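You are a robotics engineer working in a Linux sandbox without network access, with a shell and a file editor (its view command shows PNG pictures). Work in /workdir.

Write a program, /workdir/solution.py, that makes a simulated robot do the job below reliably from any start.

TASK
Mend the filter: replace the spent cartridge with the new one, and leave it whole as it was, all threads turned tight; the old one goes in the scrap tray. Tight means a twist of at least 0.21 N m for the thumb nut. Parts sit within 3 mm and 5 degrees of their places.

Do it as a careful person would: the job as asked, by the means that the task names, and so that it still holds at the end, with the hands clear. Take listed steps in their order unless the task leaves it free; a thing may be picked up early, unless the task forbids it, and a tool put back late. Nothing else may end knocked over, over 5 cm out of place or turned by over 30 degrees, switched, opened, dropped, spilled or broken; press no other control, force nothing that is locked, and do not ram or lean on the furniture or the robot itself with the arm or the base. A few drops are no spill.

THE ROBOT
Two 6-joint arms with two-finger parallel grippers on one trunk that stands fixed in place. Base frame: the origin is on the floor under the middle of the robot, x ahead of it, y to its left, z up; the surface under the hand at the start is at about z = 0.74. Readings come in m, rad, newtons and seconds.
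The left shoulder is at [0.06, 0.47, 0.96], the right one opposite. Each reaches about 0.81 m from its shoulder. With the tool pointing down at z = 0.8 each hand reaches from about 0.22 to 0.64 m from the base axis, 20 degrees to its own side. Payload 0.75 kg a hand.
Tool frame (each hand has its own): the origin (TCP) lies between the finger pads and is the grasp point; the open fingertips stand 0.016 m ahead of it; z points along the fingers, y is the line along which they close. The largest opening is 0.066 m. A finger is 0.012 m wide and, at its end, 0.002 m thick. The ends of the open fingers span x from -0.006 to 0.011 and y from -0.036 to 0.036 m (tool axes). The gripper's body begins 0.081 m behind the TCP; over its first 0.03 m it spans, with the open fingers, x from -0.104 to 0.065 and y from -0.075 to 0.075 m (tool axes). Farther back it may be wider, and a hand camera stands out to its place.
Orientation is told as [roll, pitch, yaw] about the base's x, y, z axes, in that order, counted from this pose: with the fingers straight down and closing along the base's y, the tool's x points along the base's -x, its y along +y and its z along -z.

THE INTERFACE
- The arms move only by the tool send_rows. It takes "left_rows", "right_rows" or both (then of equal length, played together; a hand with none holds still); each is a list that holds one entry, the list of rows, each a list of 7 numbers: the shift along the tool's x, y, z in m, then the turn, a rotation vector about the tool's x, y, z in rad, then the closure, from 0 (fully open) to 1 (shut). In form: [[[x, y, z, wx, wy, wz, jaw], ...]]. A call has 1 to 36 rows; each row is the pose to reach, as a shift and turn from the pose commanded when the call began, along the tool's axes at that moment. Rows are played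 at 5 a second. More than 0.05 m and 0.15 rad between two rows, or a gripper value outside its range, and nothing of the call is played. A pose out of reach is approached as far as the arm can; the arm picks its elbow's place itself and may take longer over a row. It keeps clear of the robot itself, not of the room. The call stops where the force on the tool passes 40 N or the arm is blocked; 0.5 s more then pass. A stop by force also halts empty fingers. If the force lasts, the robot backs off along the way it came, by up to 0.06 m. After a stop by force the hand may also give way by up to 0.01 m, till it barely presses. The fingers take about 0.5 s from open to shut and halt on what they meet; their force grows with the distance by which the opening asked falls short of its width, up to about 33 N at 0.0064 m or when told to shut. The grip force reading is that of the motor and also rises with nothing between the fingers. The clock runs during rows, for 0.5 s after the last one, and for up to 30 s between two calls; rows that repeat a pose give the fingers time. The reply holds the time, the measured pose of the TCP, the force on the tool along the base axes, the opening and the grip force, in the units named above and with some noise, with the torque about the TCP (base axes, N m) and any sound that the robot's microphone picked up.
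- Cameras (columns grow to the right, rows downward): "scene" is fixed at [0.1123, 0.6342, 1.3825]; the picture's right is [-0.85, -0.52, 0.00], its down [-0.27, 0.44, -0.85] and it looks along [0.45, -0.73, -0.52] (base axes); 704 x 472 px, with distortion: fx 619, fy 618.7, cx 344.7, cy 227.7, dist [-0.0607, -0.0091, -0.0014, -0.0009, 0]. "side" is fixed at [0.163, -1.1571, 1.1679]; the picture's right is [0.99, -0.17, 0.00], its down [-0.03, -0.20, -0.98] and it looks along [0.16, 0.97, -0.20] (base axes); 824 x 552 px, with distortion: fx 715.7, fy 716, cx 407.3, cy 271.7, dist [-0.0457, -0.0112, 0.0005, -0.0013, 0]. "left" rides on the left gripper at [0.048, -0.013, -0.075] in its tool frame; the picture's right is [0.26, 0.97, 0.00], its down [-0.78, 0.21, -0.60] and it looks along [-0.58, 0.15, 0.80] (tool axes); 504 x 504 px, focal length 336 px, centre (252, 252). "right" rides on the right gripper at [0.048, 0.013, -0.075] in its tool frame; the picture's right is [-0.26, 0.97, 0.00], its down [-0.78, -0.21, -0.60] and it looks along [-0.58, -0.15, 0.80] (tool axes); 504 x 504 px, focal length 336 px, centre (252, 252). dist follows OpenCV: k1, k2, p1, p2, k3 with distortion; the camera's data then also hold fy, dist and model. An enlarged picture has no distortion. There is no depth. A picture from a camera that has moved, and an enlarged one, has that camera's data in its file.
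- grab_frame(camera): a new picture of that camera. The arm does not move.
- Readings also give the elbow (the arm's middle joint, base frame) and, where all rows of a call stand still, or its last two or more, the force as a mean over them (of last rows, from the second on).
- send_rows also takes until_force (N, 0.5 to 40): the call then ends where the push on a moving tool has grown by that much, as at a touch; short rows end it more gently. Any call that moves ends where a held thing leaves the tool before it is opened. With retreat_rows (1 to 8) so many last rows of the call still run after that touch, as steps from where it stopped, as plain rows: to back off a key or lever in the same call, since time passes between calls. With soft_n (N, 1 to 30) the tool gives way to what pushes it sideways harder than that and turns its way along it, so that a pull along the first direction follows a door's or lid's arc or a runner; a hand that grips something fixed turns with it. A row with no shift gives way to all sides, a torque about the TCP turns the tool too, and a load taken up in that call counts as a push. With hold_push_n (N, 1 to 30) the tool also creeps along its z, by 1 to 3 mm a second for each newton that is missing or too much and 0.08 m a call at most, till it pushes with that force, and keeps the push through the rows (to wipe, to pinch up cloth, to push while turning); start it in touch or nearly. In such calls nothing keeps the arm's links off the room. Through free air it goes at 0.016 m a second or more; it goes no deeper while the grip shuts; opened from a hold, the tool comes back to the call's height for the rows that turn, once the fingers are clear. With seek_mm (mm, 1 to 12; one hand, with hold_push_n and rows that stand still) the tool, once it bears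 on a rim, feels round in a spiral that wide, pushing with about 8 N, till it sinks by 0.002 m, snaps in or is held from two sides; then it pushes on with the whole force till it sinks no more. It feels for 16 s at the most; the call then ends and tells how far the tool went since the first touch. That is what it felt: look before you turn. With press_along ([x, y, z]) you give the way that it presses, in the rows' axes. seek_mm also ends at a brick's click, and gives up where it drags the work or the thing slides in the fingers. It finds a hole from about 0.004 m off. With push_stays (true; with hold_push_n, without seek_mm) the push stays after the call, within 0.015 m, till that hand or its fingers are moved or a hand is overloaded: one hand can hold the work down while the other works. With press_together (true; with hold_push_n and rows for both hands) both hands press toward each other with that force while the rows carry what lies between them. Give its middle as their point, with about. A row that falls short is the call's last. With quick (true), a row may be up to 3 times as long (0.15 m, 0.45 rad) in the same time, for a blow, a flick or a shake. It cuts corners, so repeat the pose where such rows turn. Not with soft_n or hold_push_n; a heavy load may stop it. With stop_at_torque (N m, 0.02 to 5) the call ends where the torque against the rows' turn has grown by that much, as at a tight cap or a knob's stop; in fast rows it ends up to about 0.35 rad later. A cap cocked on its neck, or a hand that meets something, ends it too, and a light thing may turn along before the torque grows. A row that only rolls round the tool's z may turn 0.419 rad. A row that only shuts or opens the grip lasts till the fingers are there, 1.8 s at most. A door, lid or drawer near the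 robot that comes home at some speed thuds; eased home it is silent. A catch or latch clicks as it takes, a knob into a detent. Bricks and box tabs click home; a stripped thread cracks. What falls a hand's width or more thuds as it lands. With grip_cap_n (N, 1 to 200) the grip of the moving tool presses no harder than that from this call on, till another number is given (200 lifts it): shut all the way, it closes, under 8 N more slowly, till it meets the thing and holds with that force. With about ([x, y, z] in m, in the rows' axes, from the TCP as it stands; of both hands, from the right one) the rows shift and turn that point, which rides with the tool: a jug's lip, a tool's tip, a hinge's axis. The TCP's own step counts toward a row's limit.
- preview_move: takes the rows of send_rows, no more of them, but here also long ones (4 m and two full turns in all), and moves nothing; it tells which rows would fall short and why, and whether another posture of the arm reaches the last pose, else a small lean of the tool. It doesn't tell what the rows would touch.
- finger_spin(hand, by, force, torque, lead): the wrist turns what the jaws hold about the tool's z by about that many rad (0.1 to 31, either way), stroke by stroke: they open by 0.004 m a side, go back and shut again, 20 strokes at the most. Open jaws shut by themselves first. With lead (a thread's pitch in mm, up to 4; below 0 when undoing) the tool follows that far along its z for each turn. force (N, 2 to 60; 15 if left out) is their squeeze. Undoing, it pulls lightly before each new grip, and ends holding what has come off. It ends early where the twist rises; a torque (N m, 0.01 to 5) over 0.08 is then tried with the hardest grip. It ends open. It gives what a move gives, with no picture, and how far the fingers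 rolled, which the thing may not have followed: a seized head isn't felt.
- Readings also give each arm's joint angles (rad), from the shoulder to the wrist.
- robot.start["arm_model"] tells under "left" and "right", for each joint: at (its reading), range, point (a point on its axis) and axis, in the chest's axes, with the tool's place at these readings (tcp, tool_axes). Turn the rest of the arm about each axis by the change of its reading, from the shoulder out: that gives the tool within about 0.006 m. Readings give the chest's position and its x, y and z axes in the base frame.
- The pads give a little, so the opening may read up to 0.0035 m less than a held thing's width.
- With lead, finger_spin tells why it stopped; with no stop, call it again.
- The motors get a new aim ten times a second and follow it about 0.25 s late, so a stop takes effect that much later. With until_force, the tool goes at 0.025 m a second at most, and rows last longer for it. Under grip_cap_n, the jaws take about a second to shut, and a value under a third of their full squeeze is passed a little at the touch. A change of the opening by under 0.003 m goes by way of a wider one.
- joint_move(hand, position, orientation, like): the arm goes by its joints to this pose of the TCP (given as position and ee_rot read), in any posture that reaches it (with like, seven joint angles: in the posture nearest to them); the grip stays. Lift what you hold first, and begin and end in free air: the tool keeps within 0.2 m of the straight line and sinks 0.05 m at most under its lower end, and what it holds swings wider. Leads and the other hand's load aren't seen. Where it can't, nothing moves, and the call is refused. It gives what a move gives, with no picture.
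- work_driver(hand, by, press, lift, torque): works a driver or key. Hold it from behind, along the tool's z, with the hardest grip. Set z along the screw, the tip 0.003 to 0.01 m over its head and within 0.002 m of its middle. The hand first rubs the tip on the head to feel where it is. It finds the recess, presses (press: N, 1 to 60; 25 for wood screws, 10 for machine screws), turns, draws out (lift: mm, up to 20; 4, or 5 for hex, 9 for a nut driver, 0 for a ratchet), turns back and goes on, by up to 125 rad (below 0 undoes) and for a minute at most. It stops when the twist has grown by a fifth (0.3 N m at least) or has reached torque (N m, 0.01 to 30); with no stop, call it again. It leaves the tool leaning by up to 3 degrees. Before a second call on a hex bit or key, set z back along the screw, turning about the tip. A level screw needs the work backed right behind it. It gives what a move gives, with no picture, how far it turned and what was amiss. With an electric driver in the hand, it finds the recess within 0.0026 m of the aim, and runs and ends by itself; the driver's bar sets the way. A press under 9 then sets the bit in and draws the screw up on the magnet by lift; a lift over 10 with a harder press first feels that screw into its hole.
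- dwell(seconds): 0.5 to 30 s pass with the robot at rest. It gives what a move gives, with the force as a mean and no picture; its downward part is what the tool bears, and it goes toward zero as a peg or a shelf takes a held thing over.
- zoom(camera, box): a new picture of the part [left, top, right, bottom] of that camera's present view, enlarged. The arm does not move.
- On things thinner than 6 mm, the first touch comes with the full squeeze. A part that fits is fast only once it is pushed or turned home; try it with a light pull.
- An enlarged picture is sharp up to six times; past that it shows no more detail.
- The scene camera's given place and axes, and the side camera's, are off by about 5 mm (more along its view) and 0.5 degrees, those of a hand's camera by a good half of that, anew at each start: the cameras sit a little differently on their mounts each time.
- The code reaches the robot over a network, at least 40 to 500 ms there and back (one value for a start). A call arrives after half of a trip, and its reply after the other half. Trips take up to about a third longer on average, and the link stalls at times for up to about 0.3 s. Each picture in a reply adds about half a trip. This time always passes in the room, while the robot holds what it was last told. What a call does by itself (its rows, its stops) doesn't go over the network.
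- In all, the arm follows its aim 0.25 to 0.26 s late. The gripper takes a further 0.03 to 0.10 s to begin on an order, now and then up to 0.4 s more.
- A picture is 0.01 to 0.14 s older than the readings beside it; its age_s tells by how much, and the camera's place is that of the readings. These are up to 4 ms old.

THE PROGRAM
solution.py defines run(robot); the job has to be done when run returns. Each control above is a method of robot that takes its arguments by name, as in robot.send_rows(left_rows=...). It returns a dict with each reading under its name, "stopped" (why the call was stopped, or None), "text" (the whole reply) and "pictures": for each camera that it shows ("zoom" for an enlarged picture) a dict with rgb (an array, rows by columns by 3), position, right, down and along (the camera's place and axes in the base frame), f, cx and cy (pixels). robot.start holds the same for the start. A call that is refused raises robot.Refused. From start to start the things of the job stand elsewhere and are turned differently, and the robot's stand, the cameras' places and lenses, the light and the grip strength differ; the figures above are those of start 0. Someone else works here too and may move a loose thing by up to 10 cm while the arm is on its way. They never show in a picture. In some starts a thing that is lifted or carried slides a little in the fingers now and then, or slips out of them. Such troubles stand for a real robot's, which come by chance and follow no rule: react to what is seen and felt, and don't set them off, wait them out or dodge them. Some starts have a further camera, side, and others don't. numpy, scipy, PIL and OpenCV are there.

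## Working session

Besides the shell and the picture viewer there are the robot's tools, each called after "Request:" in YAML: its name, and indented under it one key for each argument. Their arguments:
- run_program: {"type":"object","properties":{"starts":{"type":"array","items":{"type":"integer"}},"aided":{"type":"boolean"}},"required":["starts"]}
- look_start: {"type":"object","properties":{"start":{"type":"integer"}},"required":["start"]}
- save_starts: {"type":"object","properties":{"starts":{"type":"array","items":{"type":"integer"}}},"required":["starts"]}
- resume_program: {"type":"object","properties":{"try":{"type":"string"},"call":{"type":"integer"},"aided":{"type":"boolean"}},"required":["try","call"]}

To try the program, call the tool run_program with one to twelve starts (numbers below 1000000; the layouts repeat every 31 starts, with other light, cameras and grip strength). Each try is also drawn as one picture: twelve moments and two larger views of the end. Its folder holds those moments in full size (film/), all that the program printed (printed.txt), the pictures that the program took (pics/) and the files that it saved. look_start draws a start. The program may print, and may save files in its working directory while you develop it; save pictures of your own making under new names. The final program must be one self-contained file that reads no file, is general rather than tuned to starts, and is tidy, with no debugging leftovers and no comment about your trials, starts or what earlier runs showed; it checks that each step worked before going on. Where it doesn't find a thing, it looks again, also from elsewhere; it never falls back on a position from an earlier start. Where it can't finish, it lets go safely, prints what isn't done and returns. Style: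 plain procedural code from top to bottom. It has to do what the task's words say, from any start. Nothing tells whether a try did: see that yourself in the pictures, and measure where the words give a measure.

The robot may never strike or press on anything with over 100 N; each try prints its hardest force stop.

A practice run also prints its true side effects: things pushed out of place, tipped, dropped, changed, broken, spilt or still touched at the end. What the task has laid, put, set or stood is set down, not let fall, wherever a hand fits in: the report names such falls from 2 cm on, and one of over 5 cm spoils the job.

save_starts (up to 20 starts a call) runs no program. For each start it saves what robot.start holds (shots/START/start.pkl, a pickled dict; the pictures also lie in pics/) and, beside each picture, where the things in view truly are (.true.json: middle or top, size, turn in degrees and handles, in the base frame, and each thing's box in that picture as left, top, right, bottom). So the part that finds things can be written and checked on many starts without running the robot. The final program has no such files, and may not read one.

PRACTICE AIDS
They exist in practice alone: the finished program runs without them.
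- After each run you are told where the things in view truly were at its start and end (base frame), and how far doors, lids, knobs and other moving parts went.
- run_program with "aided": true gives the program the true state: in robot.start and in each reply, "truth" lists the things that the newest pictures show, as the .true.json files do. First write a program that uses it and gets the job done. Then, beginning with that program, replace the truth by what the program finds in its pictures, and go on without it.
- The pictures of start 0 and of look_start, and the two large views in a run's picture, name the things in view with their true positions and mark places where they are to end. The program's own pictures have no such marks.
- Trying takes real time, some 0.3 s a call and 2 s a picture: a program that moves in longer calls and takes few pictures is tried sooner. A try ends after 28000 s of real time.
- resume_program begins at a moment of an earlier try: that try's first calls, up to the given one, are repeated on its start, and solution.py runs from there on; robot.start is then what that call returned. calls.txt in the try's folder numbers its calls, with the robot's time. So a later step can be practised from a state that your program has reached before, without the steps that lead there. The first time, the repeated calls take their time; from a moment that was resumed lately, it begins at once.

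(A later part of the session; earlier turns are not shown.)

```bash
cd /workdir && cat src/f_hand.py src/g_job.py
```

```text
# ---------------------------------------------------------------- handling

# For each part the heights of its foot at which it has to slip over something on its way down.
LEDGES = {'new': (ROD_TIP, 0.040), 'bell': (0.124, 0.054, 0.038), 'nut': (ROD_TIP,)}


def has_hold(arm, name):
    return arm['squeeze'] > 4 and -0.006 < arm['width'] - 2 * SHAPES[name]['radius'] < 0.001


def take_hold(S, hand, name, T):
    """Notes that the shut fingers hold the part at T, which they have centred and squared between them."""
    arm, tool = S[hand], true_pose(S[hand])
    across, pad = tool[:3, 1], apply(T, UP * SHAPES[name]['pad'])
    axes = nearest_rotation([np.cross(across, T[:3, 2]), across, np.cross(np.cross(across, T[:3, 2]), across)])
    foot = pad - across * (across @ (pad - tool[:3, 3])) - axes[:, 2] * SHAPES[name]['pad']
    S['at'][name] = pose(foot, axes)
    arm['grip'], arm['holds'] = inverse(tool) @ S['at'][name], name
    arm['lean'], arm['roll'] = release_lean(name, grip_tilt(arm)), 0.0
    S['mounted'].pop(name, None)


def check_grip(S, hand):
    """Makes sure that the part is still held, and measures how it now sits in the fingers."""
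    arm = S[hand]
    name = arm['holds']
    if not has_hold(arm, name):
        raise Mishap('the %s has left the fingers' % NAMES[name])
    picture, held, best = photo(S, hand), S['at'][name], 0.36
    spread = pivoted([0.002, 0.0007, 0.003], [0.015, 0.04], SHAPES[name]['pad'])
    for slide, widen in ((0, 1), (0, 3), (0.09, 2.5), (0.18, 2.5), (-0.09, 2.5)):
        guess = held @ pose(-UP * slide * SHAPES[name]['height'])
        T, match, count = fit(picture, guess, shape_seen(picture, name, guess), spread * widen, tries=2)
        merit = match - 0.04 * (widen > 1)
        if merit > best:
            arm['grip'], S['at'][name], best = inverse(true_pose(arm)) @ T, T, merit
            picture['best'] = picture.get('marks', [])[-1:]  #D
    picture['marks'] = picture.get('best', [])  #D
    print('  grip', name, mm(between(held, S['at'][name]))[:5], 'match %.2f' % best, count, 'w %.4f' % arm['width'], 'tilt %.2f' % grip_tilt(arm))  #D
    show(S, picture, 'grip'); tell(S, name)  #D
    return picture


def come_near(S, hand, name, tilt, roll):
    """Takes the open hand by way of a view of the filter to a close view of a part."""
    arm, T = S[hand], S['at'][name]
    sight(S, hand, max(tilt, 0.0))
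    if abs(roll) > 1.0:
        travel(S, hand, tool_pose(arm, np.r_[T[:2, 3], SAFE_HEIGHT + 0.04], 0.0))
    travel(S, hand, approach(arm, name, T, tilt, roll, 0.03))


def close_in(S, hand, name, tilt, roll):
    """Brings the open fingers from a close view round a part, looking at each stage."""
    arm, step = S[hand], side_step(S, name)
    print('  step', mm(step))  #D
    for doubt, away in [(0.008, 0.03), (0.004, 0.0)] + [(0.002, 0.0)] * (not step.any()):
        picture = photo(S, hand)
        seen, _ = measure(S, picture, name, S['at'][name], doubt)
        show(S, picture, name)  #D
        if seen is None:
            S['lost'] = name
            raise Mishap('the %s is not where it was' % NAMES[name])
        S['at'][name] = seen
        settle(S, hand, approach(arm, name, shifted(seen, step), tilt, roll, away), 0.002 + 0.04 * away, 2)


def shut_on(S, hand, name):
    """Shuts the fingers as far as a firm hold of the part needs."""
    set_jaw(S, hand, SHAPES[name]['shut'])
    if not has_hold(S[hand], name):
        S['lost'] = name
        raise Mishap('the fingers missed the %s' % NAMES[name])


def lift(S, hand):
    """Lifts the held part straight up to the height at which it is carried, and unrolls the wrist."""
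    arm = S[hand]
    T, pad = S['at'][arm['holds']], SHAPES[arm['holds']]['pad']
    rise = UP * (TABLE + CARRY + pad - apply(T, UP * pad)[2])
    move(S, hand, within_reach(arm, shifted(true_pose(arm), rise), T[:3, 3] + rise), pace=0.015)
    if abs(arm['aim'][5]) > 1.0:
        roll_to(S, hand, 0.0)
    check_grip(S, hand)


def pick(S, hand, name, tilt, roll):
    """Takes a part from the table, or off the rod."""
    if name == 'nut' and name in S['mounted']:
        unscrew(S, hand)
    else:
        come_near(S, hand, name, tilt, roll)
        close_in(S, hand, name, tilt, roll)
        shut_on(S, hand, name)
        take_hold(S, hand, name, S['at'][name])
        tell(S, name)  #D
    lift(S, hand)


def carry(S, hand, place):
    """Carries the lifted part to above a place. Returns the picture taken there."""
    move(S, hand, holding(S[hand], np.r_[place[:2], TABLE + CARRY]), pace=0.02)
    return check_grip(S, hand)


def let_go(S, hand):
    """Opens the fingers and draws them off the part. Returns where its foot then is."""
    arm = S[hand]
    name, arm['holds'], upright = arm['holds'], None, arm['lean'] < 1
    S['lost'] = name
    set_jaw(S, hand, OPENING)
    move(S, hand, shifted(true_pose(arm) @ pose([0, 0, -0.025]), UP * 0.03), pace=0.015)
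    picture = photo(S, hand)
    expected = pose(S['at'][name][:3, 3]) if upright else S['at'][name]
    seen, _ = measure(S, picture, name, expected, 0.004 if upright else 0.008)
    show(S, picture, 'left ' + name); tell(S, name)  #D
    if seen is None:
        raise Mishap('the %s is not as it was put' % NAMES[name])
    S['lost'], S['at'][name] = None, seen
    return seen[:3, 3]


def set_down(S, hand, place, colour):
    """Sets the held part on a place, if the ground there still has its colour."""
    arm = S[hand]
    name = arm['holds']
    if not ground_is(mask_load(S, hand, carry(S, hand, place)), place, colour, 0.04):
        raise Mishap('the place for the %s has changed' % NAMES[name])
    move(S, hand, holding(arm, place + UP * 0.028), pace=0.02)
    check_grip(S, hand)
    move(S, hand, holding(arm, place - UP * 0.002), pace=0.006)
    print('  down', mm(S['at'][name][:3, 3] - place), 'low %.4f' % (lowest(name, S['at'][name]) - place[2]), np.round(arm['wrench'], 2))  #D
    if lowest(name, S['at'][name]) - place[2] > 0.012:
        raise Mishap('the %s has come down on something' % NAMES[name])
    let_go(S, hand)


def lower_past(S, hand, ledge):
    """Lowers the held part along the rod from just over a ledge to well below it.

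    Where it comes down on the ledge instead, it is lifted and tried a little to the side.
    """
    arm, axis = S[hand], S['at']['base'][:3, 3]
    name = arm['holds']
    for aside in [np.zeros(3)] * 2 + list(ring(0.0018, 0.0, 5)) + list(ring(0.0034, 0.0, 8)):
        move(S, hand, holding(arm, axis + aside + UP * (ledge + 0.007)), pace=0.012)
        check_grip(S, hand)
        settle(S, hand, holding(arm, axis + aside + UP * (ledge + 0.007)))
        move(S, hand, holding(arm, axis + aside + UP * (ledge - 0.012)), pace=0.004)
        print('  past', name, ledge, mm(S['at'][name][:3, 3] - axis), np.round(arm['wrench'], 2)); tell(S, name)  #D
        if S['at'][name][2, 3] - TABLE < ledge - 0.005:
            return
    raise Mishap('the %s does not go on' % NAMES[name])


def put_on(S, hand):
    """Takes the held part down the rod as far as it goes."""
    carry(S, hand, S['at']['base'][:3, 3])
    for ledge in LEDGES[S[hand]['holds']]:
        lower_past(S, hand, ledge)


def mount(S, name, height):
    S['mounted'][name] = height
    S['at'][name] = shifted(S['at']['base'], UP * height)


def seat(S, hand):
    """Presses the held part home, lets go and makes sure that it sits at its height."""
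    arm, axis = S[hand], S['at']['base'][:3, 3]
    name = arm['holds']
    move(S, hand, holding(arm, axis + UP * (SEAT[name] - 0.008)), pace=0.004)
    print('  seat', name, mm(S['at'][name][:3, 3] - axis), np.round(arm['wrench'], 2))  #D
    move(S, hand, holding(arm, axis + UP * SEAT[name]), pace=0.004)
    foot = let_go(S, hand)
    print('  seated', name, mm(foot - axis))  #D
    if foot[2] - TABLE - SEAT[name] > 0.005:
        S['lost'] = name
        raise Mishap('the %s is not home' % NAMES[name])
    mount(S, name, SEAT[name])


# ---------------------------------------------------------------- the thumb nut

STROKE = 2.75           # the wrist rolls from this angle on one side to the same on the other
THREAD_TOP = 0.1415     # height of the nut's foot where it leaves the thread
RISE = 0.00125 * STROKE / np.pi     # of the nut in one stroke
TIGHT = 0.21


def turning_pose(S, hand, height):
    """The tool's pose round the nut with its foot at a height, the wrist's axis along the rod."""
    return approach(S[hand], 'nut', shifted(S['at']['base'], UP * (height + 0.002)), 0.0)


def reach_for_nut(S, hand):
    """Sets the open fingers round the nut on the rod."""
    travel(S, hand, turning_pose(S, hand, SEAT['nut'] + 0.035))
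    for height in (SEAT['nut'] + 0.035, SEAT['nut'] + 0.003):
        settle(S, hand, turning_pose(S, hand, height), 0.002)
        locate_hand(S, hand, photo(S, hand))


def regrip(S, hand, angle):
    """Opens, rolls the wrist to an angle, centres the fingers on the nut and shuts."""
    set_jaw(S, hand, 0.046)
    roll_to(S, hand, angle)
    goal = turning_pose(S, hand, np.clip(S['nut height'], SEAT['nut'], THREAD_TOP))
    settle(S, hand, goal @ nudge(between(goal, true_pose(S[hand])) * [0, 0, 0, 0, 0, 1]), 0.0017)
    shut_on(S, hand, 'nut')


def comes_off(S, hand):
    """Pulls lightly at the nut. If it follows, it is lifted clear of the rod."""
    arm = S[hand]
    start = true_pose(arm)
    move(S, hand, shifted(start, UP * 0.015), pace=0.004)
    print('  pull', mm(true_pose(arm)[:3, 3] - start[:3, 3]), np.round(arm['wrench'], 2)); tell(S, 'nut')  #D
    rise = true_pose(arm)[2, 3] - start[2, 3]
    if rise < 0.003:
        move(S, hand, start, pace=0.004)
        return False
    take_hold(S, hand, 'nut', shifted(S['at']['base'], UP * (THREAD_TOP + rise)))
    move(S, hand, shifted(start, UP * 0.028), pace=0.006)
    return True


def unscrew(S, hand):
    """Undoes the nut and lifts it off the rod."""
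    reach_for_nut(S, hand)
    shut_on(S, hand, 'nut')
    for _ in range(14):
        if S['nut height'] >= THREAD_TOP and comes_off(S, hand):
            return
        regrip(S, hand, STROKE)
        stopped = roll_to(S, hand, -STROKE)
        S['nut height'] += RISE
        print('  undo', mm(true_pose(S[hand])[:3, 3] - S['at']['base'][:3, 3]), 'w %.4f' % S[hand]['width'], S[hand]['squeeze'], np.round(S[hand]['wrench'], 2)); tell(S, 'nut')  #D
        if stopped:
            raise Mishap(stopped)
    raise Unfinished('the thumb nut does not come off')


def twist(arm):
    """The torque with which the wrist turns clockwise."""
    return -arm['wrench'][3:] @ arm['read'][:3, 2]


def tighten(S, hand, friction):
    """Turns the nut on in small steps. Returns the greatest twist felt, less the wrist's friction."""
    arm, greatest = S[hand], 0.0
    if arm['spin'] * arm['aim'][5] > 1.2:
        regrip(S, hand, 0.0)
    for _ in range(32):
        send(S, hand, [[0, 0, 0, 0, 0, 0.045, arm['jaw']]] * 3)
        print('  tight q7 %.3f' % arm['q'][5], 'w %.4f' % arm['width'], 'twist %.3f' % twist(arm)); tell(S, 'nut')  #D
        greatest = max(greatest, twist(arm) - friction)
        if greatest > TIGHT + 0.13:
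            break
    return greatest


def screw(S, hand):
    """Runs the nut in the fingers down the thread and tightens it. Returns the twist that it then stands."""
    arm, running = S[hand], []
    for _ in range(14):
        stopped = roll_to(S, hand, STROKE, 0.2, stop_at_torque=0.12)
        print('  on', mm(true_pose(arm)[:3, 3] - S['at']['base'][:3, 3]), 'q7 %.2f' % arm['q'][5], 'w %.4f' % arm['width'], 'twist %.3f' % twist(arm), np.round(arm['wrench'], 2)); tell(S, 'nut')  #D
        S['nut height'] = max(S['nut height'] - RISE, SEAT['nut'])
        if not has_hold(arm, 'nut'):
            raise Mishap('the thumb nut has left the fingers')
        if stopped or twist(arm) > 0.17:
            reached = tighten(S, hand, np.clip(np.median(running or [0.05]), 0.03, 0.1))
            if reached > TIGHT + 0.04:
                return reached
        else:
            running.append(twist(arm))
        regrip(S, hand, -STROKE)
        move(S, hand, shifted(true_pose(arm), -UP * 0.002), pace=0.004)
    raise Mishap('the thumb nut does not turn tight')


# ---------------------------------------------------------------- the job

def take_turn(S, hand):
    """Gets the other hand out of the way."""
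    if S['working'] == OTHER[hand]:
        park(S, OTHER[hand])
    S['working'] = hand


def look_round(S):
    """Finds the filter, corrects both arms' errors by it, and finds the tray and the new cartridge."""
    for hand in HANDS:
        swing(S, hand, backward(S[hand], outlook(S[hand], 0.5), S[hand]['q']))
        calibrate_mount(S, hand)
    find_filter(S)
    first, pictures = own_hand(S, 'nut'), []
    for hand in (OTHER[first], first):
        take_turn(S, hand)
        sight(S, hand, 0.05, FIRST_DOUBT)
        calibrate_mount(S, hand)
        locate_hand(S, hand, photo(S, hand))
        print(mm(S[hand]['error']))  #D
        pictures += survey(S, hand)
    for name in ('tray', 'new'):
        if not spot_thing(S, pictures, name):
            find(S, first, name)
    print({k: mm(T[:3, 3]) for k, T in S['at'].items()})  #D


def put_aside(S, name):
    """Takes a part from where it is and sets it on a free place of the table."""
    hand, tilt, roll = choose_grip(S, name)
    take_turn(S, hand)
    pictures = survey(S, hand)
    if name != 'new' and 'new' not in S['mounted']:
        spot_thing(S, pictures, 'new')
    if not S[hand]['holds']:
        if name not in S['mounted']:
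            S['clear'] |= S['bare'] & (distances(middle(name, S['at'][name])) < 0.08)
        pick(S, hand, name, tilt, roll)
    set_down(S, hand, free_spot(S, hand), 'table')
    if name == 'nut' and S[hand]['lean'] > 0:
        examine_nut(S)


def fetch(S, name):
    """Gets a part into a grip that suits its task, if need be by setting it down between. Returns the hand."""
    for _ in range(6):
        hand, tilt, roll = choose_grip(S, name)
        take_turn(S, hand)
        if not suits(S, hand, name, tilt):
            put_aside(S, name)
        elif not S[hand]['holds']:
            pick(S, hand, name, tilt, roll)
        else:
            return hand
    raise Unfinished('the %s cannot be gripped the right way' % NAMES[name])


def make_room(S, name):
    """Sets aside any other part that is in a hand, or that keeps the hands from this one."""
    held = {S[hand]['holds'] for hand in HANDS}
    loose = set(SEAT) - set(S['mounted']) - held
    for other in sorted(held - {name, None}):
        put_aside(S, other)
    for other in sorted(loose - {name, 'spent'}):
        if name in loose and best_grip(S, name)[0] > max(6, best_grip(S, name, other)[0] + 3):
            put_aside(S, other)


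def in_tray(S, name):
    """Whether a part rests with both its ends over the tray."""
    ends = apply(inverse(S['at']['tray']) @ S['at'][name], column(0, SHAPES[name]['height']))
    print('  tray', mm(ends[[0, -1]]))  #D
    return (np.abs(ends[:, :2]) < SHAPES['tray']['slabs'][0][:2]).all() and ends[:, 2].min() < 0.04


def scrap(S, name):
    """Sets a part in the middle of the tray; one that has to lie is laid along it."""
    hand = own_hand(S, name)
    take_turn(S, hand)
    for _ in range(3):
        find(S, hand, 'tray')
        if not S[hand]['holds'] and in_tray(S, name):
            return
        arm, tray = S[fetch(S, name)], S['at']['tray']
        if arm['lean'] > 1:
            arm['roll'] = np.arctan(np.tan(yaw_of(tray) - heading(arm, tray[:3, 3])))
        set_down(S, hand, tray[:3, 3] + UP * 0.004, 'ruddy')
    raise Unfinished('the %s does not stay in the tray' % NAMES[name])


def fit_part(S, name):
    hand = fetch(S, name)
    put_on(S, hand)
    seat(S, hand)


def fit_nut(S, name):
    hand, base = own_hand(S, name), S['at']['base']
    if name in S['mounted']:
        take_turn(S, hand)
        reach_for_nut(S, hand)
        shut_on(S, hand, name)
    else:
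        put_on(S, fetch(S, name))
        mark(S, 'nut_on')  #D
        S['nut height'] = THREAD_TOP
    S[hand]['holds'], S['lost'] = None, name
    reached = screw(S, hand)
    take_hold(S, hand, name, shifted(base, UP * SEAT[name]))
    foot = let_go(S, hand)
    print('  seated nut', mm(foot - base[:3, 3]))  #D
    mount(S, name, SEAT[name])
    if foot[2] - TABLE - SEAT[name] > 0.005:
        S['nut height'] = THREAD_TOP
        unscrew(S, hand)
        raise Mishap('the thumb nut jammed above the bell')
    print('The thumb nut was tightened with %.2f N m.' % reached)


def examine_nut(S):
    """Looks from close by which way up the nut rests on the table."""
    hand, tilt, roll = choose_grip(S, 'nut')
    take_turn(S, hand)
    come_near(S, hand, 'nut', tilt, roll)
    picture = photo(S, hand)
    T, _ = nut_posture(S, picture, np.r_[middle('nut', S['at']['nut'])[:2], TABLE])
    show(S, picture, 'examine')  #D
    if T is None:
        S['lost'] = 'nut'
        raise Mishap('the thumb nut is not where it was')
    S['at']['nut'] = T
    tell(S, 'nut')  #D


def look_on_filter(S, hand, name):
    """Tells whether a lost part sits on the filter, and notes it there."""
    axis = S['at']['base'][:3, 3]
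    S['mounted'].pop(name, None)
    sight(S, hand, 0.15)
    picture = photo(S, hand)
    if name == 'nut':
        top = UP * (SEAT[name] + 0.004)
        places = candidates(picture, [(colour, points + top) for colour, points in SHAPES[name]['patches']],
                            distances(axis) < 0.035, 1)
        print('  on top', places)  #D
        finds = [nut_posture(S, picture, place + top, (0.0, 0.35, 0.65, np.pi / 2, np.pi))
                 for place, score in places if score > 0.8]
    else:
        heights = [SEAT[name] + 0.003] + [z for z in LEDGES.get(name, ()) if z < 0.1]
        finds = [measure(S, picture, name, pose(axis + UP * z), 0.003) for z in heights]
    seen, _ = max(finds, key=lambda found: found[1], default=(None, 0.0))
    show(S, picture, 'on rod?')  #D
    if seen is None or name != 'nut' and gap(seen[:3, 3], axis) > 0.012:
        return False
    S['at'][name] = seen
    tell(S, name)  #D
    if lean(seen) < 0.15 and gap(seen[:3, 3], axis) < 0.012:
        mount(S, name, max(seen[2, 3] - TABLE, SEAT[name]))
    return True


def recover(S):
    """After a mishap: gets the working hand into free air and looks for a part that is lost."""
    hand = S['working']
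    arm = S[hand]
    show(S, photo(S, hand), 'mishap'); print('   truth', [(t['name'], t.get('centre'), t.get('tilt')) for t in S['reply'].get('truth', []) if t['name'] in NAMES.values()])  #D
    if arm['holds'] and has_hold(arm, arm['holds']):
        lift(S, hand)
        if arm['astray']:
            travel(S, hand, shifted(true_pose(arm), UP * 0.03))
        return
    S['lost'], arm['holds'] = arm['holds'] or S['lost'], None
    set_jaw(S, hand, OPENING)
    if S['lost'] and not look_on_filter(S, hand, S['lost']):
        find(S, hand, S['lost'])
        if S['lost'] == 'nut':
            examine_nut(S)
    S['lost'] = None


def attempt(S, step, *names):
    """Carries out a step, and after a mishap takes it up again from the state that it finds."""
    for tries in range(8):
        try:
            if tries:
                recover(S)
            for name in names:
                make_room(S, name)
            return step(S, *names)
        except (Mishap, S['robot'].Refused) as mishap:
            print('Trying again:', mishap)
    raise Unfinished('it kept going wrong')


def clear_hands(S):
    """Stands a part that is still held on the table, and draws both hands back."""
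    for hand in sorted(HANDS, key=lambda h: h != S['working']):
        try:
            if S[hand]['holds']:
                recover(S)
                survey(S, hand)
                set_down(S, hand, free_spot(S, hand), 'table')
            set_jaw(S, hand, OPENING)
            park(S, hand)
        except (Mishap, Unfinished, S['robot'].Refused) as trouble:
            print('The %s hand could not be cleared: %s.' % (hand, trouble))


STEPS = [('find the things', look_round), ('take the thumb nut off', put_aside, 'nut'),
         ('take the bell off', put_aside, 'bell'), ('put the spent cartridge in the scrap tray', scrap, 'spent'),
         ('fit the new cartridge', fit_part, 'new'), ('put the bell on', fit_part, 'bell'),
         ('screw the thumb nut tight', fit_nut, 'nut')]


def run(robot):
    robot = Counter(robot)  #D
    S = {'robot': robot, 'at': {}, 'clear': False, 'bare': False, 'working': 'left', 'lost': None, 'nut height': SEAT['nut'],
         'mounted': {name: SEAT[name] for name in ('spent', 'bell', 'nut')}}
    S['gains'] = {camera: colour_gains(picture) for camera, picture in robot.start['pictures'].items()}
    S.update({hand: make_arm(robot.start, hand) for hand in HANDS})
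    note(S, robot.start)
    for number, (_, *step) in enumerate(STEPS):
        try:
            attempt(S, *step)
            mark(S, 'step%d' % number)  #D
        except Unfinished as trouble:
            print('Stopped: %s. Not done: %s.' % (trouble, ', '.join(words for words, *_ in STEPS[number:])))
            break
    clear_hands(S)
run_ = run  #D
def run(robot):  #D
    try: run_(robot)  #D
    finally: pickle.dump(LOG, open('log.pkl', 'wb'))  #D
```

```bash
cd /workdir && ls runs/030_start205 && cat src/y_ck.py src/z_dbg.py && cat vw.py && cut -c1-200 runs/030_start205/dbg.txt | grep -v swing | sed -n 1,140p
```

```text
calls.txt
ck_step0.pkl
d001.jpg
d002.jpg
d003.jpg
d004.jpg
d005.jpg
d006.jpg
d007.jpg
d008.jpg
d009.jpg
d010.jpg
d011.jpg
d012.jpg
d013.jpg
d014.jpg
d015.jpg
d016.jpg
d017.jpg
d018.jpg
d019.jpg
d020.jpg
d021.jpg
d022.jpg
d023.jpg
d024.jpg
d025.jpg
d026.jpg
d027.jpg
d028.jpg
d029.jpg
d030.jpg
d031.jpg
d032.jpg
d033.jpg
d034.jpg
d035.jpg
d036.jpg
d037.jpg
d038.jpg
d039.jpg
d040.jpg
d041.jpg
d042.jpg
d043.jpg
d044.jpg
d045.jpg
d046.jpg
d047.jpg
d048.jpg
d049.jpg
d050.jpg
d051.jpg
d052.jpg
d053.jpg
d054.jpg
d055.jpg
d056.jpg
d057.jpg
d058.jpg
d059.jpg
d060.jpg
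d061.jpg
d062.jpg
d063.jpg
d064.jpg
d065.jpg
d066.jpg
d067.jpg
d068.jpg
d069.jpg
d070.jpg
d071.jpg
d072.jpg
d073.jpg
d074.jpg
d075.jpg
d076.jpg
d077.jpg
d078.jpg
d079.jpg
d080.jpg
d081.jpg
d082.jpg
d083.jpg
d084.jpg
d085.jpg
dbg.txt
film
film.png
log.pkl
pics
printed.txt
solution.py
import os, builtins  #D
def print(*a, **k):  #D
    with open('dbg.txt', 'a') as f: builtins.print(*a, file=f)  #D
    if str(a[0]).startswith(('Trying', 'Stopped', 'The ', 'SOUND')): builtins.print(*[str(x)[:110] for x in a])  #D
class Counter:  #D
    def __init__(self, robot): self.robot, self.calls, self.start, self.Refused, self.t = robot, 0, robot.start, robot.Refused, 0  #D
    def __getattr__(self, name):  #D
        def call(**k):  #D
            self.calls += 1  #D
            r = getattr(self.robot, name)(**k)  #D
            self.t = r.get('time', self.t)  #D
            for t in r.get('truth', []):  #D
                if t['name'] in ('new cartridge', 'scrap tray', 'filter bell', 'thumb nut', 'spent cartridge', 'leaflet'):  #D
                    LOG.append(dict(kind='truth', t=self.t, call=self.calls, name=t['name'], centre=t['centre'], tilt=t.get('tilt'), yaw=t.get('yaw')))  #D
            return r  #D
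        return call  #D
def mark(S, name):  #D
    print('== mark', name, 'call', S['robot'].calls, 't', S['reply']['time'])  #D
    pickle.dump(({k: v for k, v in S.items() if k not in ('robot', 'reply')}, S['robot'].calls), open('ck_%s.pkl' % name, 'wb'))  #D
def restore(robot, folder, name):  #D
    S, calls = pickle.load(open('/workdir/runs/%s/ck_%s.pkl' % (folder, name), 'rb'))  #D
    S['robot'] = robot; robot.calls = calls; S['reply'] = robot.start  #D
    return S  #D
LOG = []  #D
def show(S, picture, name):  #D
    im = picture['rgb'][:, :, ::-1].copy()  #D
    im = cv2.resize(im, None, fx=1.5, fy=1.5, interpolation=cv2.INTER_CUBIC)  #D
    for k, uv in enumerate(picture.get('marks', [])):  #D
        for u, v in uv: cv2.circle(im, (int(((u + .5) * 1.5 - .5) * 16), int(((v + .5) * 1.5 - .5) * 16)), 14, [(0, 255, 255), (255, 0, 255), (0, 0, 255)][k % 3], -1, cv2.LINE_AA, 4)  #D
    S['n'] = S.get('n', 0) + 1  #D
    cv2.putText(im, '%d %s' % (S['n'], name), (5, 20), 0, 0.7, (0, 0, 255), 2)  #D
    cv2.imwrite('d%03d.jpg' % S['n'], im)  #D
    LOG.append(dict(kind='pic', n=S['n'], name=name, pic={k: (cv2.imencode('.png', v)[1] if k in ('rgb', 'masked') else v) for k, v in picture.items() if k not in ('image', 'marks')}, things={k: v.copy() for k, v in S['at'].items()}))  #D
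def truth(S, name):  #D
    for t in S['reply'].get('truth', []):  #D
        if t['name'] == name: return t['centre'], 'yaw', t['yaw'], 'tilt', t['tilt']  #D
def mm(x): return np.round(np.array(x) * 1000, 1).tolist()  #D
def tell(S, name):  #D
    t = truth(S, NAMES[name])  #D
    if t and 'base' in S['at']:  #D
        S['true base'] = S.get('true base', [x['centre'] for x in S['robot'].start.get('truth', []) if x['name'] == 'filter bell'][:1] or [[0, 0]])  #D
        mine = apply(S['at'][name], UP * SHAPES[name]['height'] / 2) - S['at']['base'][:3, 3]  #D
        true = np.array(t[0]) - np.r_[S['true base'][0][:2], TABLE]  #D
        print('      TRUE', name, mm(true), 'yaw', t[2], 'tilt', t[4], 'mine-true', mm(mine - true), 't', S['reply']['time'], flush=True)  #D
# vw.py run:n run:n ... -> tiles of debug pictures;  vw.py -l run  lists them
import sys,cv2,pickle,numpy as np
if sys.argv[1]=='-l':
    for r in sys.argv[2:]:
        L=pickle.load(open(f'/workdir/runs/{r}/log.pkl','rb')); out=[]; last=None
        for e in L:
            if e.get('kind')=='pic':
                if e['name']!=last and e['name'] not in('locate','grip'): out.append('%d:%s'%(e['n'],e['name']))
                last=e['name']
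        print(r,' '.join(out[-40:]))
else:
    ims=[]
    for a in sys.argv[1:]:
        r,ns=a.split(':')
        for n in ns.split(','): ims.append(cv2.resize(cv2.imread(f'/workdir/runs/{r}/d{int(n):03d}.jpg'),(500,500),interpolation=cv2.INTER_AREA))
    c=4 if len(ims)>3 else len(ims)
    while len(ims)%c: ims.append(ims[0]*0)
    cv2.imwrite('/workdir/v/a.png',np.vstack([np.hstack(ims[k:k+c]) for k in range(0,len(ims),c)]))
mount left [0.4, 0.4, 1.4, 0.0, 0.3, 0.2] 0.81
mount right [-1.0, -0.3, -0.5, 1.2, -0.1, -2.6] 0.79
filter None 0 0
filter [364.6, -109.6, 746.6] 0.58 480
  hand left fix [-10.6, -28.6, 2.3, 43.4, -18.2, 11.3] match 0.53 466
mount left [0.2, -0.0, 1.4, -0.5, 0.4, 1.2] 0.84
  hand left fix [-0.2, -0.5, -0.1, 0.7, -0.4, -1.1] match 0.53 466
[8.1, -1.8, -0.1, -37.4, 32.8, 16.5, -10.4, -36.2, 1.1]
  hand right fix [-18.5, -40.8, -0.1, -19.4, 18.4, -37.0] match 0.54 437
mount right [-1.1, -0.5, -1.1, 1.4, -0.2, -2.8] 0.85
  hand right fix [0.2, -0.2, 0.6, 0.3, -0.4, 0.8] match 0.54 436
[-4.9, -3.0, 4.6, 0.2, 24.5, 31.2, -15.5, -35.1, 0.8]
  candidate tray [346.7, -330.0, 740.0] 0.63
  candidate tray [354.1, -330.9, 740.0] 0.94
  tray fit [353.8, -335.3, 739.9] yaw 1.55 match 0.46 154
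  candidate tray [353.6, -334.3, 740.0] 1.0
  tray fit [354.4, -334.0, 738.9] yaw 1.55 match 0.55 180
  candidate tray [357.5, -337.5, 740.0] 0.91
  tray fit [354.0, -333.8, 738.9] yaw 1.55 match 0.66 151
  candidate new [575.0, 77.5, 740.0] 0.83
  see new [-8.1, -9.0, -0.3, 14.8, -5.4] match 0.28 346 lean 0.02 low -0.001
  candidate new [518.8, 107.5, 740.0] 0.81
  see new [1.0, -1.3, -0.0, 5.3, -2.8] match 0.17 344 lean 0.01 low -0.000
  candidate new [546.7, 96.7, 740.0] 0.81
  see new [0.8, 3.5, 1.1, -13.8, 2.0] match 0.17 344 lean 0.01 low 0.001
  candidate new [520.0, 31.9, 740.0] 0.81
  see new [-7.6, -8.6, -1.2, -11.4, 10.4] match 0.31 346 lean 0.02 low -0.002
  candidate new [523.3, 26.7, 740.0] 0.85
  see new [-7.5, 2.5, -0.7, -0.2, -5.2] match 0.29 344 lean 0.01 low -0.001
  candidate new [582.5, 65.0, 740.0] 0.84
  see new [0.1, 2.4, 0.9, 15.6, -3.5] match 0.22 344 lean 0.02 low 0.001
  candidate new [540.0, -10.0, 740.0] 0.79
  see new [0.4, 1.6, 0.5, 16.6, -13.7] match 0.27 344 lean 0.02 low -0.000
  candidate new [500.0, 127.5, 740.0] 0.77
  see new [-21.7, -9.2, -2.6, 1.6, -12.7] match 0.21 344 lean 0.01 low -0.003
  candidate new [568.3, 353.3, 740.0] 0.75
  see new [1.0, 3.2, 0.1, -2.9, 1.9] match 0.14 342 lean 0.00 low 0.000
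  candidate new [365.0, 415.0, 740.0] 0.74
  see new [2.8, 7.2, 0.8, -17.4, -21.5] match 0.37 320 lean 0.03 low 0.000
  candidate new [637.5, 340.0, 740.0] 0.73
  see new [-3.8, 2.2, 2.0, -43.0, -3.5] match 0.28 344 lean 0.04 low 0.001
  candidate new [565.2, 502.7, 740.0] 0.68
  see new [5.6, -8.5, 0.2, 2.7, 1.6] match 0.10 342 lean 0.00 low 0.000
  candidate new [317.5, 37.5, 740.0] 0.91
  see new [2.7, -0.2, 1.7, 3.6, -6.5] match 0.59 344 lean 0.01 low 0.002
  candidate new [537.9, 23.6, 740.0] 0.8
  see new [-0.6, 1.3, -0.7, 21.9, 8.5] match 0.28 344 lean 0.02 low -0.001
  candidate new [510.0, -12.5, 740.0] 0.77
  see new [0.2, 0.7, -0.1, -3.6, 0.8] match 0.27 303 lean 0.00 low -0.000
  candidate new [627.5, 105.0, 740.0] 0.76
  see new [1.2, -10.2, -3.1, 0.2, -2.4] match 0.29 346 lean 0.00 low -0.003
  candidate new [355.0, -212.5, 740.0] 0.68
  see new [0.3, 1.2, 1.7, 6.8, 7.8] match 0.14 336 lean 0.01 low 0.002
  candidate new [465.0, -305.0, 740.0] 0.68
  see new [2.0, 4.7, -0.1, 4.8, -2.8] match 0.16 340 lean 0.01 low -0.000
  candidate new [464.3, -106.0, 740.0] 0.67
  see new [8.9, -7.5, 0.4, 0.2, -1.5] match 0.13 342 lean 0.00 low 0.000
  candidate new [455.0, -215.0, 740.0] 0.66
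  see new [12.1, -1.3, 2.1, -3.5, 7.7] match 0.12 342 lean 0.01 low 0.002
  candidate new [577.5, -327.5, 740.0] 0.83
  see new [-4.6, 4.9, 2.2, 33.2, 9.5] match 0.19 342 lean 0.03 low 0.001
  candidate new [678.3, -293.3, 740.0] 0.78
  see new [-6.5, 17.9, -0.2, 19.5, 2.9] match 0.26 346 lean 0.02 low -0.001
  candidate new [625.0, -305.0, 740.0] 0.73
  see new [1.9, 16.0, 1.0, -5.2, -9.5] match 0.28 344 lean 0.01 low 0.001
  candidate new [699.3, -267.1, 740.0] 0.71
  see new [-1.4, 1.0, -0.9, -7.7, -4.9] match 0.30 344 lean 0.01 low -0.001
{'base': [367.7, -116.0, 740.0], 'spent': [367.7, -116.0, 770.0], 'bell': [367.7, -116.0, 770.0], 'nut': [367.7, -116.0, 874.0], 'tray': [354.0, -333.8, 740.0], 'new': [320.2, 37.3, 740.0]}
== mark step0 call 29 t 35.6
  candidate new [320.0, 38.6, 740.0] 0.9
  see new [0.6, -0.9, 1.0, -2.1, -6.3] match 0.65 344 lean 0.01 low 0.001
  candidate new [315.0, -200.0, 740.0] 0.75
  see new [-6.8, 9.5, -3.3, 30.5, 2.1] match 0.18 336 lean 0.03 low -0.004
  candidate new [518.8, 43.8, 740.0] 0.69
  see new [-1.8, -2.8, -1.0, 20.2, 8.2] match 0.15 344 lean 0.02 low -0.001
  candidate new [310.0, -102.5, 740.0] 0.68
  see new [-0.4, -0.1, -1.9, 1.2, 4.2] match 0.18 340 lean 0.00 low -0.002
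  candidate new [356.7, -213.3, 740.0] 0.68
  see new [1.7, 1.6, -0.3, -2.5, 3.7] match 0.16 338 lean 0.00 low -0.000
  candidate new [465.0, -305.0, 740.0] 0.67
  see new [2.3, 4.8, 0.7, 4.9, -3.1] match 0.16 340 lean 0.01 low 0.001
  candidate new [464.7, -104.7, 740.0] 0.67
  see new [9.2, -8.9, 0.4, -3.7, -4.3] match 0.13 342 lean 0.01 low 0.000
  candidate new [456.5, -214.5, 740.0] 0.66
  see new [11.3, -1.1, 1.3, -0.5, 9.4] match 0.12 342 lean 0.01 low 0.001
  candidate new [575.0, -330.0, 740.0] 0.71
  see new [3.0, 1.6, -0.9, 0.4, 2.6] match 0.14 344 lean 0.00 low -0.001
  candidate new [477.5, -330.0, 740.0] 0.67
  see new [0.1, 1.0, 0.0, -2.8, -0.2] match 0.09 340 lean 0.00 low -0.000
  candidate new [292.9, -462.9, 740.0] 0.66
  see new [5.9, -1.4, -0.3, -13.7, -3.3] match 0.12 322 lean 0.01 low -0.001
  candidate new [534.2, -328.3, 740.0] 0.65
  see new [-0.3, -9.5, -1.2, 0.1, -3.7] match 0.11 342 lean 0.00 low -0.001
  hand right fix [2.9, 0.5, -0.3, 1.1, 0.2, -4.1] match 0.45 417
  hand right fix [0.3, -0.2, -0.7, -2.1, 0.2, -0.4] match 0.43 374
  undo [-0.8, -0.5, 158.0] w 0.0291 31.9 [-2.9  -2.6   0.2   0.1  -0.19 -0.02]
      TRUE nut [0.0, 0.0, 146.0] yaw -135.0 tilt 0 mine-true [0.0, 0.0, -1.5] t 68.0
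  undo [0.4, 0.1, 160.7] w 0.0290 32.4 [-0.6   0.2  -0.6  -0.18 -0.04 -0.04]
      TRUE nut [0.0, 0.0, 147.0] yaw -180.0 tilt 0 mine-true [0.0, 0.0, -2.5] t 78.2
  undo [-0.3, -0.3, 160.4] w 0.0289 32.3 [-1.3  -1.3   3.4  -0.12  0.01 -0.01]
      TRUE nut [0.0, 0.0, 148.0] yaw 135.0 tilt 0 mine-true [0.0, 0.0, -3.5] t 88.0
  undo [-0.3, -0.3, 159.7] w 0.0288 32.1 [-2.6  -1.2   2.3   0.04 -0.02 -0.02]
      TRUE nut [0.0, 0.0, 149.0] yaw 90.0 tilt 0 mine-true [0.0, 0.0, -4.5] t 98.3
  undo [0.3, -0.0, 161.7] w 0.0290 31.9 [-1.2  -1.   -0.3  -0.04  0.06  0.02]
      TRUE nut [0.0, 0.0, 150.0] yaw 46.0 tilt 0 mine-true [0.0, 0.0, -5.5] t 108.1
  undo [0.7, -0.0, 162.5] w 0.0288 32.2 [-0.7  -0.2   2.   -0.06  0.08 -0.04]
      TRUE nut [0.0, 0.0, 151.0] yaw 0.0 tilt 0 mine-true [0.0, 0.0, -6.5] t 118.5
  undo [0.6, 0.2, 163.2] w 0.0288 31.9 [ 0.1   0.8   2.5  -0.09  0.12  0.  ]
      TRUE nut [0.0, 0.0, 152.0] yaw -45.0 tilt 0 mine-true [0.0, 0.0, -7.5] t 128.2
  pull [-0.6, -0.2, 12.8] [ 1.6   1.    0.5  -0.1   0.09  0.02]
      TRUE nut [0.0, 0.0, 165.0] yaw -45.0 tilt 0 mine-true [0.0, 0.0, -20.5] t 130.4
Trying drops [('new', 'lift', 1), ('nut', 'carry', 1), ('nut', 'lift', 2)]
  grip nut [1.1, -0.4, 0.0, 2.6, 5.2] match 0.68 74 w 0.0288 tilt 0.00
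      TRUE nut [2.0, 2.0, 180.0] yaw 159.0 tilt 0 mine-true [0.4, -0.5, -0.2] t 136.0
spot nut [-107.7, -104.0, 0.0] margins [3.0, 40.2, 749.3, 122.7, 79.7, 77.6, 194.7] trouble 0.69
SOUND thud 138.7
Trying again: forced drop of nut
   truth [('new cartridge', [0.332, 0.075, 0.787], 0), ('filter bell', [0.383, -0.08, 0.822], 0), ('thumb nut', [0.215, -0.13, 0.75], 0), ('spent cartridge', [0.383, -0.08, 0.817], 0), ('scrap tray', 
  hand right fix [-1.5, 0.1, 1.0, -2.0, -2.5, 1.5] match 0.51 406
  on top []
  candidate nut [392.5, 300.0, 740.0] 0.75
  candidate nut [510.0, 220.0, 740.0] 0.73
  candidate nut [380.0, 390.0, 740.0] 0.7
  candidate nut [310.0, 242.5, 740.0] 0.69
  candidate nut [205.0, -170.0, 740.0] 0.85
  posture [(62, 0.0, 0.68), (53, 0.08, 0.62), (51, 0.09, 0.61), (28, 0.51, 0.56)]
  candidate nut [622.5, 100.0, 740.0] 0.53
grip nut right cost 3.47 tilt 0.75 roll 1.58 lean 0.00 [-162.7, -54.0, 10.5]
  hand right fix [-1.6, -3.1, 0.1, -2.6, -6.4, 2.6] match 0.50 440
  posture []
Trying again: the thumb nut is not where it was
   truth [('new cartridge', [0.332, 0.075, 0.787], 0), ('filter bell', [0.383, -0.08, 0.822], 0), ('thumb nut', [0.215, -0.13, 0.75], 0), ('spent cartridge', [0.383, -0.08, 0.817], 0), ('scrap tray', 
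  hand right fix [0.3, 3.5, -0.3, 3.8, 5.2, -1.4] match 0.50 414
  on top []
  candidate nut [392.5, 300.0, 740.0] 0.75
  candidate nut [510.0, 220.0, 740.0] 0.71
  candidate nut [310.0, 242.5, 740.0] 0.71
  candidate nut [385.0, 205.0, 740.0] 0.69
  candidate nut [205.0, -170.0, 740.0] 0.84
  posture [(61, 0.0, 0.67), (52, 0.08, 0.62), (28, 0.51, 0.56), (26, 0.51, 0.54)]
```

```bash
cd /workdir && python3 vw.py -l 030_start205 030_start210 030_start204 030_start215 030_start216 030_start208 | cut -c1-1500; cat exp10.py; cat t22.py; cat lib.py
```

```text
030_start205 3:survey 8:survey 17:mishap 19:on rod? 20:survey 24:examine 25:mishap 27:on rod? 28:survey 32:examine 33:mishap 35:on rod? 36:survey 40:examine 41:mishap 43:on rod? 44:survey 48:examine 49:mishap 51:on rod? 52:survey 56:examine 57:mishap 59:on rod? 60:survey 64:examine 65:mishap 67:on rod? 68:survey 72:examine 73:survey 77:nut 81:mishap 83:survey
030_start210 3:survey 8:survey 17:mishap 19:on rod? 20:survey 24:examine 25:survey 29:nut 33:mishap 35:survey
030_start204 3:survey 8:survey 17:mishap 19:on rod? 20:survey 24:examine
030_start215 3:survey 8:survey 19:left nut 20:survey 24:bell 28:mishap 30:on rod? 31:survey
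030_start216 24:bell 28:mishap 30:on rod? 31:survey 35:bell 41:left bell 42:survey 46:spent 52:left spent 53:survey 57:new 60:mishap 62:on rod? 63:survey 67:new 74:left new 76:bell 80:mishap 83:on rod? 84:survey 88:bell 108:mishap 110:survey 115:left bell 117:bell 137:mishap 139:survey 144:left bell 146:bell 166:mishap 168:survey 173:left bell 175:bell 195:mishap 197:survey 202:left bell 204:bell 213:left bell 215:nut 226:left nut
030_start208 91:bell 97:left bell 99:bell 107:left bell 109:nut 110:mishap 112:on rod? 113:survey 117:examine 118:survey 122:nut 126:mishap 128:on rod? 129:survey 133:examine 134:survey 138:nut 144:left nut 146:examine 147:survey 151:nut 153:mishap 154:survey 158:nut 160:mishap 161:survey 165:nut 167:mishap 168:survey 172:nut 174:mishap 175:survey 179:nut 181:mishap 182:survey 186:nut 192:left nut 194:examine 196:nut 204:left nut

send_, carry_, lift_, spot_filter_ = send, carry, lift, spot_filter
def spot_filter(S, picture):
    return 'on tool' in picture and spot_filter_(S, picture)
def send(S, hand, rows, **options):
    if S.get('drop') is not None:
        k = int(S['drop'] * (len(rows) - 3)); S['drop'] = None
        rows = [list(r) for r in rows]
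        for r in rows[k:]: r[6] = 0.0
        S[hand]['jaw'] = 0.0
        send_(S, hand, rows[:k + 3], **options)
        S[hand]['astray'] = True
        raise Mishap('forced drop of ' + S[hand]['holds'])
    return send_(S, hand, rows, **options)
KEYS = [('nut', 'carry', 1), ('bell', 'carry', 1), ('spent', 'carry', 1), ('new', 'lift', 1), ('new', 'carry', 1), ('bell', 'lift', 2), ('bell', 'carry', 2), ('nut', 'lift', 2), ('nut', 'carry', 2), ('spent', 'lift', 1)]
def plan(S, hand, kind):
    name = S[hand]['holds']
    if 'rng' not in S:
        S['rng'] = np.random.default_rng(int(abs(S['robot'].start['left_position'][0]) * 1e4) + 7)
        S['todo'] = {KEYS[k] for k in S['rng'].choice(len(KEYS), 3, replace=False)}; print('Trying drops', sorted(S['todo']))
    key = (name, kind, 1 + (name in ('nut', 'bell') and 'new' in S['mounted']))
    if key in S['todo']:
        S['todo'].remove(key); S['drop'] = S['rng'].uniform(0.5, 1.0) if kind == 'lift' else S['rng'].uniform(0.1, 0.8)
def carry(S, hand, place):
    plan(S, hand, 'carry'); return carry_(S, hand, place)
def lift(S, hand):
    plan(S, hand, 'lift'); return lift_(S, hand)
from lib import *
import lib,builtins
out=[]
lib.print=lambda *a,**k: out.append(' '.join(map(str,a)))
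cases=pickle.load(open('cases.pkl','rb'))
def pp(p0):
    p=prepare(p0); p['pose']=p0['pose']; p['masked']=p0['masked']; return p
st=pickle.load(open('shots/0/start.pkl','rb'))
for c in cases[int(sys.argv[1])::2]:
    name=c['name']; P=[pp(p) for p in c['pics']]
    b=lambda ps:np.any([on_grid(p, colour_maps(p)['table'], 0, 0.0) > 0.5 for p in ps], 0)
    S={'at':dict(c['pics'][0]['things']),'bare':b(list(map(pp,c['first']))+P)}
    S['mounted']={k:0.03 for k in ('spent','bell') if k in S['at'] and gap(S['at'][k][:3,3],S['at']['base'][:3,3])<0.01}
    for h in HANDS: S[h]=make_arm(st,h); S[h]['bare']=b(P)
    how='stand' if spot_thing(S,P[:2],name) or spot_thing(S,P[2:],name) else 'fallen' if spot_fallen(S,P,name) else None
    out.clear(); t0=time.time()
    try:
        hand,tilt,roll=choose_grip(S,name); arm=S[hand]
        tool=approach(arm,name,S['at'][name],tilt,roll); q0=arm['at'].copy(); q0=backward(arm,tool_pose(arm,tool[:3,3],0),q0); q0[5]=roll*arm['spin']*-1
        arm['q']=backward(arm,tool,q0); take_hold(S,hand,name,S['at'][name])
        s=suits(S,hand,name,tilt)
        if not s: free_spot(S,hand)
    except Unfinished as e: out.append(str(e))
    builtins.print(c['run'][9:],' | '.join(o.replace('.0,',',').replace('.0]',']') for o in out)[5:210],'q5 %.2f q7 %.2f'%(arm['q'][3],arm['q'][5]),'%.0fs'%(time.time()-t0),flush=True)
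import pickle,glob,sys,time
for f in ('a_head','b_arm','c_see','d_shapes','e_look','f_plan','f_hand','z_dbg'): exec(open(f'/workdir/src/{f}.py').read())
_prepare=prepare
def prepare(p,gains=None): return _prepare(p,np.ones(3) if gains is None else gains)
np.set_printoptions(precision=3,suppress=True,linewidth=200)
def pics(run):
    out={}
    for e in pickle.load(open(f'/workdir/runs/{run}/log.pkl','rb')):
        if isinstance(e,dict) and e.get('kind')=='pic':
            p=e['pic']
            for k in ('rgb','masked'):
                if p[k].ndim==1 or p[k].shape[1]==1: p[k]=cv2.imdecode(p[k],-1)
            q=prepare(p); q['pose']=p['pose']; q['masked']=p['masked']; q['things']=e['things']; q['name']=e['name']; q['truth']=e.get('truth',[]); out[e['n']]=q
    return out
def draw(p,items,scale=1.8):
    im=cv2.resize(p['rgb'][:,:,::-1],None,fx=scale,fy=scale,interpolation=cv2.INTER_CUBIC)
    for k,(T,shape) in enumerate(items):
        for u,v in visible_edges(p,T,shape,(),shape['spacing'])[1]:
            cv2.circle(im,(int(((u+.5)*scale-.5)*16),int(((v+.5)*scale-.5)*16)),16,[(0,255,255),(255,0,255),(0,0,255)][k%3],-1,cv2.LINE_AA,4)
    return im
def tile(ims,c=2,name='v/a.png'):
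    h=max(i.shape[0] for i in ims); w=max(i.shape[1] for i in ims)
    ims=[cv2.copyMakeBorder(i,0,h-i.shape[0],0,w-i.shape[1],0) for i in ims]
    while len(ims)%c: ims.append(ims[0]*0)
    cv2.imwrite('/workdir/'+name,np.vstack([np.hstack(ims[k:k+c]) for k in range(0,len(ims),c)]))
def tune(p,T,edge,spacing=0.0008,span=(-0.003,0.003),idx=2,solids=()):
    """scan one size of an edge for the best edge strength"""
    res=[]
    for d in np.arange(span[0],span[1],0.0001):
        e=list(edge); e[idx]+=d
        pts,px,n,ch,_=visible_edges(p,T,{'edges':[tuple(e)],'solids':list(solids)},(),spacing)
        if len(pts)<3: continue
        res.append((profiles(p,px,n,ch,0)[:,0].mean(),e[idx]))
    r=np.array(res); pk=[(round(r[i,1]*1e3,1),round(r[i,0])) for i in range(1,len(r)-1) if r[i,0]>r[i-1,0] and r[i,0]>=r[i+1,0] and r[i,0]>4]
    return pk
```

```bash
cd /workdir && python3 vw.py 030_start205:20,21,22,24,72,74,84,85 && grep -v -e swing -e 'candidate new' -e 'see new' runs/030_start205/dbg.txt | tail -32 | cut -c1-330; echo; grep -v -e swing -e 'candidate new' -e 'see new' runs/030_start210/dbg.txt | tail -28 | cut -c1-330
```

```text
grip nut right cost 3.47 tilt 0.75 roll 1.58 lean 0.00 [-165.2, -54.0, 10.5]
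  hand right fix [-1.2, -3.1, -0.3, -2.6, -4.8, 1.7] match 0.52 437
  posture []
Trying again: the thumb nut is not where it was
   truth [('new cartridge', [0.332, 0.075, 0.787], 0), ('filter bell', [0.383, -0.08, 0.822], 0), ('thumb nut', [0.215, -0.13, 0.75], 0), ('spent cartridge', [0.383, -0.08, 0.817], 0), ('scrap tray', [0.373, -0.295, 0.754], 0)]
  hand right fix [0.3, 3.6, 0.2, 3.0, 5.1, 0.0] match 0.51 415
  on top []
  candidate nut [515.0, 220.0, 740.0] 0.73
  candidate nut [388.3, 301.7, 740.0] 0.71
  candidate nut [455.0, 395.0, 740.0] 0.7
  candidate nut [387.5, 205.0, 740.0] 0.69
  candidate nut [200.0, -170.0, 740.0] 0.84
  posture [(63, 0.0, 0.68), (52, 0.09, 0.62), (28, 0.51, 0.57), (27, 0.5, 0.55)]
  candidate nut [622.5, 100.0, 740.0] 0.56
grip nut right cost 3.47 tilt 0.75 roll 1.58 lean 0.00 [-167.7, -54.0, 10.5]
  hand right fix [-0.9, -3.0, -0.1, -2.0, -4.4, 0.9] match 0.52 440
  posture [(37, 0.0, 0.51)]
      TRUE nut [-168.0, -50.0, 10.0] yaw 100.0 tilt 0 mine-true [-5.2, -2.6, 0.8] t 370.7
grip nut right cost 4.19 tilt 0.75 roll 1.58 lean 0.00 [-173.2, -52.6, 10.8]
  hand right fix [-0.7, -0.3, -0.2, 1.1, -1.6, -0.6] match 0.52 439
  step [0.0, 0.0, 0.0]
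  see nut [-0.9, -0.6, -1.0, -4.5, -1.8] match 0.40 128 lean 0.00 low -0.001
  see nut [-0.0, 0.1, -0.1, -5.7, -2.3] match 0.40 128 lean 0.01 low -0.001
  see nut [-0.1, 1.3, 0.8, -6.5, 2.8] match 0.58 192 lean 0.01 low -0.000
      TRUE nut [-169.0, -50.0, 11.0] yaw 99.0 tilt 1 mine-true [-5.2, -2.0, -0.5] t 406.3
  grip nut [0.7, 0.0, 0.3, 26.3, 2.1] match 0.67 121 w 0.0299 tilt 0.76
      TRUE nut [-172.0, -51.0, 184.0] yaw -53.0 tilt 77 mine-true [-4.4, -3.0, -1.1] t 412.0
Stopped: there is no free place on the table. Not done: take the thumb nut off, take the bell off, put the spent cartridge in the scrap tray, fit the new cartridge, put the bell on, screw the thumb nut tight.
   truth [('new cartridge', [0.332, 0.075, 0.787], 0), ('filter bell', [0.383, -0.08, 0.822], 0), ('thumb nut', [0.211, -0.131, 0.924], 77), ('spent cartridge', [0.383, -0.08, 0.817], 0), ('scrap tray', [0.373, -0.295, 0.754], 0)]
  grip nut [-0.1, 0.2, 0.1, 2.8, -0.3] match 0.68 121 w 0.0299 tilt 0.76
      TRUE nut [-172.0, -52.0, 186.0] yaw -53.0 tilt 77 mine-true [-4.2, -2.0, -1.3] t 414.4
The right hand could not be cleared: there is no free place on the table.

  candidate nut [273.3, -221.7, 740.0] 1.0
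  posture [(60, 0.34, 0.68), (59, 0.34, 0.68), (48, 3.12, 0.52), (45, 0.0, 0.6)]
  candidate nut [510.0, 250.0, 740.0] 0.8
  posture [(19, 0.86, 0.43), (10, 0.66, 0.4)]
  candidate nut [325.0, 435.0, 740.0] 0.75
  candidate nut [445.0, 420.0, 740.0] 0.73
  candidate nut [275.0, -220.0, 740.0] 0.73
  candidate nut [645.0, 237.5, 740.0] 0.73
  candidate nut [665.0, 270.0, 740.0] 0.54
  candidate nut [275.0, -230.0, 740.0] 0.67
grip nut right cost 0.27 tilt 0.00 roll 0.95 lean 0.00 [-104.9, -126.2, 10.5]
  hand right fix [0.1, 0.6, -0.5, -1.7, -0.3, 0.8] match 0.58 396
  posture [(64, 3.13, 0.58), (40, 0.0, 0.6), (22, 0.43, 0.53), (11, 0.8, 0.39)]
      TRUE nut [-103.0, -125.0, 10.0] yaw 116.0 tilt 180 mine-true [-1.0, 0.9, 1.4] t 165.9
grip nut right cost 5.39 tilt 2.68 roll 0.95 lean 3.13 [-104.0, -124.1, 11.4]
  hand right fix [-1.4, -3.5, 1.0, 5.3, -0.2, -1.9] match 0.55 434
  step [-0.0, -0.0, 0.0]
  see nut [-1.3, -3.5, 0.6, 42.8, 14.0] match 0.53 187 lean 3.11 low 0.001
  see nut [0.1, 0.0, -0.2, 5.4, 8.4] match 0.53 192 lean 3.10 low 0.001
  see nut [-0.5, 0.3, 0.6, -12.4, -31.4] match 0.55 169 lean 3.11 low 0.001
      TRUE nut [-103.0, -125.0, 11.0] yaw 116.0 tilt 180 mine-true [-2.5, -1.9, 1.4] t 194.1
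  grip nut [0.1, 0.3, 0.3, 11.3, -9.3] match 0.56 134 w 0.0297 tilt 2.69
      TRUE nut [-104.0, -125.0, 185.0] yaw 116.0 tilt 180 mine-true [-1.8, -2.7, 1.1] t 198.0
Stopped: there is no free place on the table. Not done: take the thumb nut off, take the bell off, put the spent cartridge in the scrap tray, fit the new cartridge, put the bell on, screw the thumb nut tight.
   truth [('new cartridge', [0.338, 0.181, 0.787], 0), ('filter bell', [0.383, -0.08, 0.822], 0), ('thumb nut', [0.279, -0.205, 0.925], 180), ('spent cartridge', [0.383, -0.08, 0.817], 0), ('scrap tray', [0.373, -0.295, 0.754], 0)]
  grip nut [0.1, -0.1, 0.5, 7.9, 4.5] match 0.59 133 w 0.0297 tilt 2.69
      TRUE nut [-104.0, -125.0, 186.0] yaw 116.0 tilt 180 mine-true [-2.1, -3.4, 0.5] t 200.7
The right hand could not be cleared: there is no free place on the table.
```

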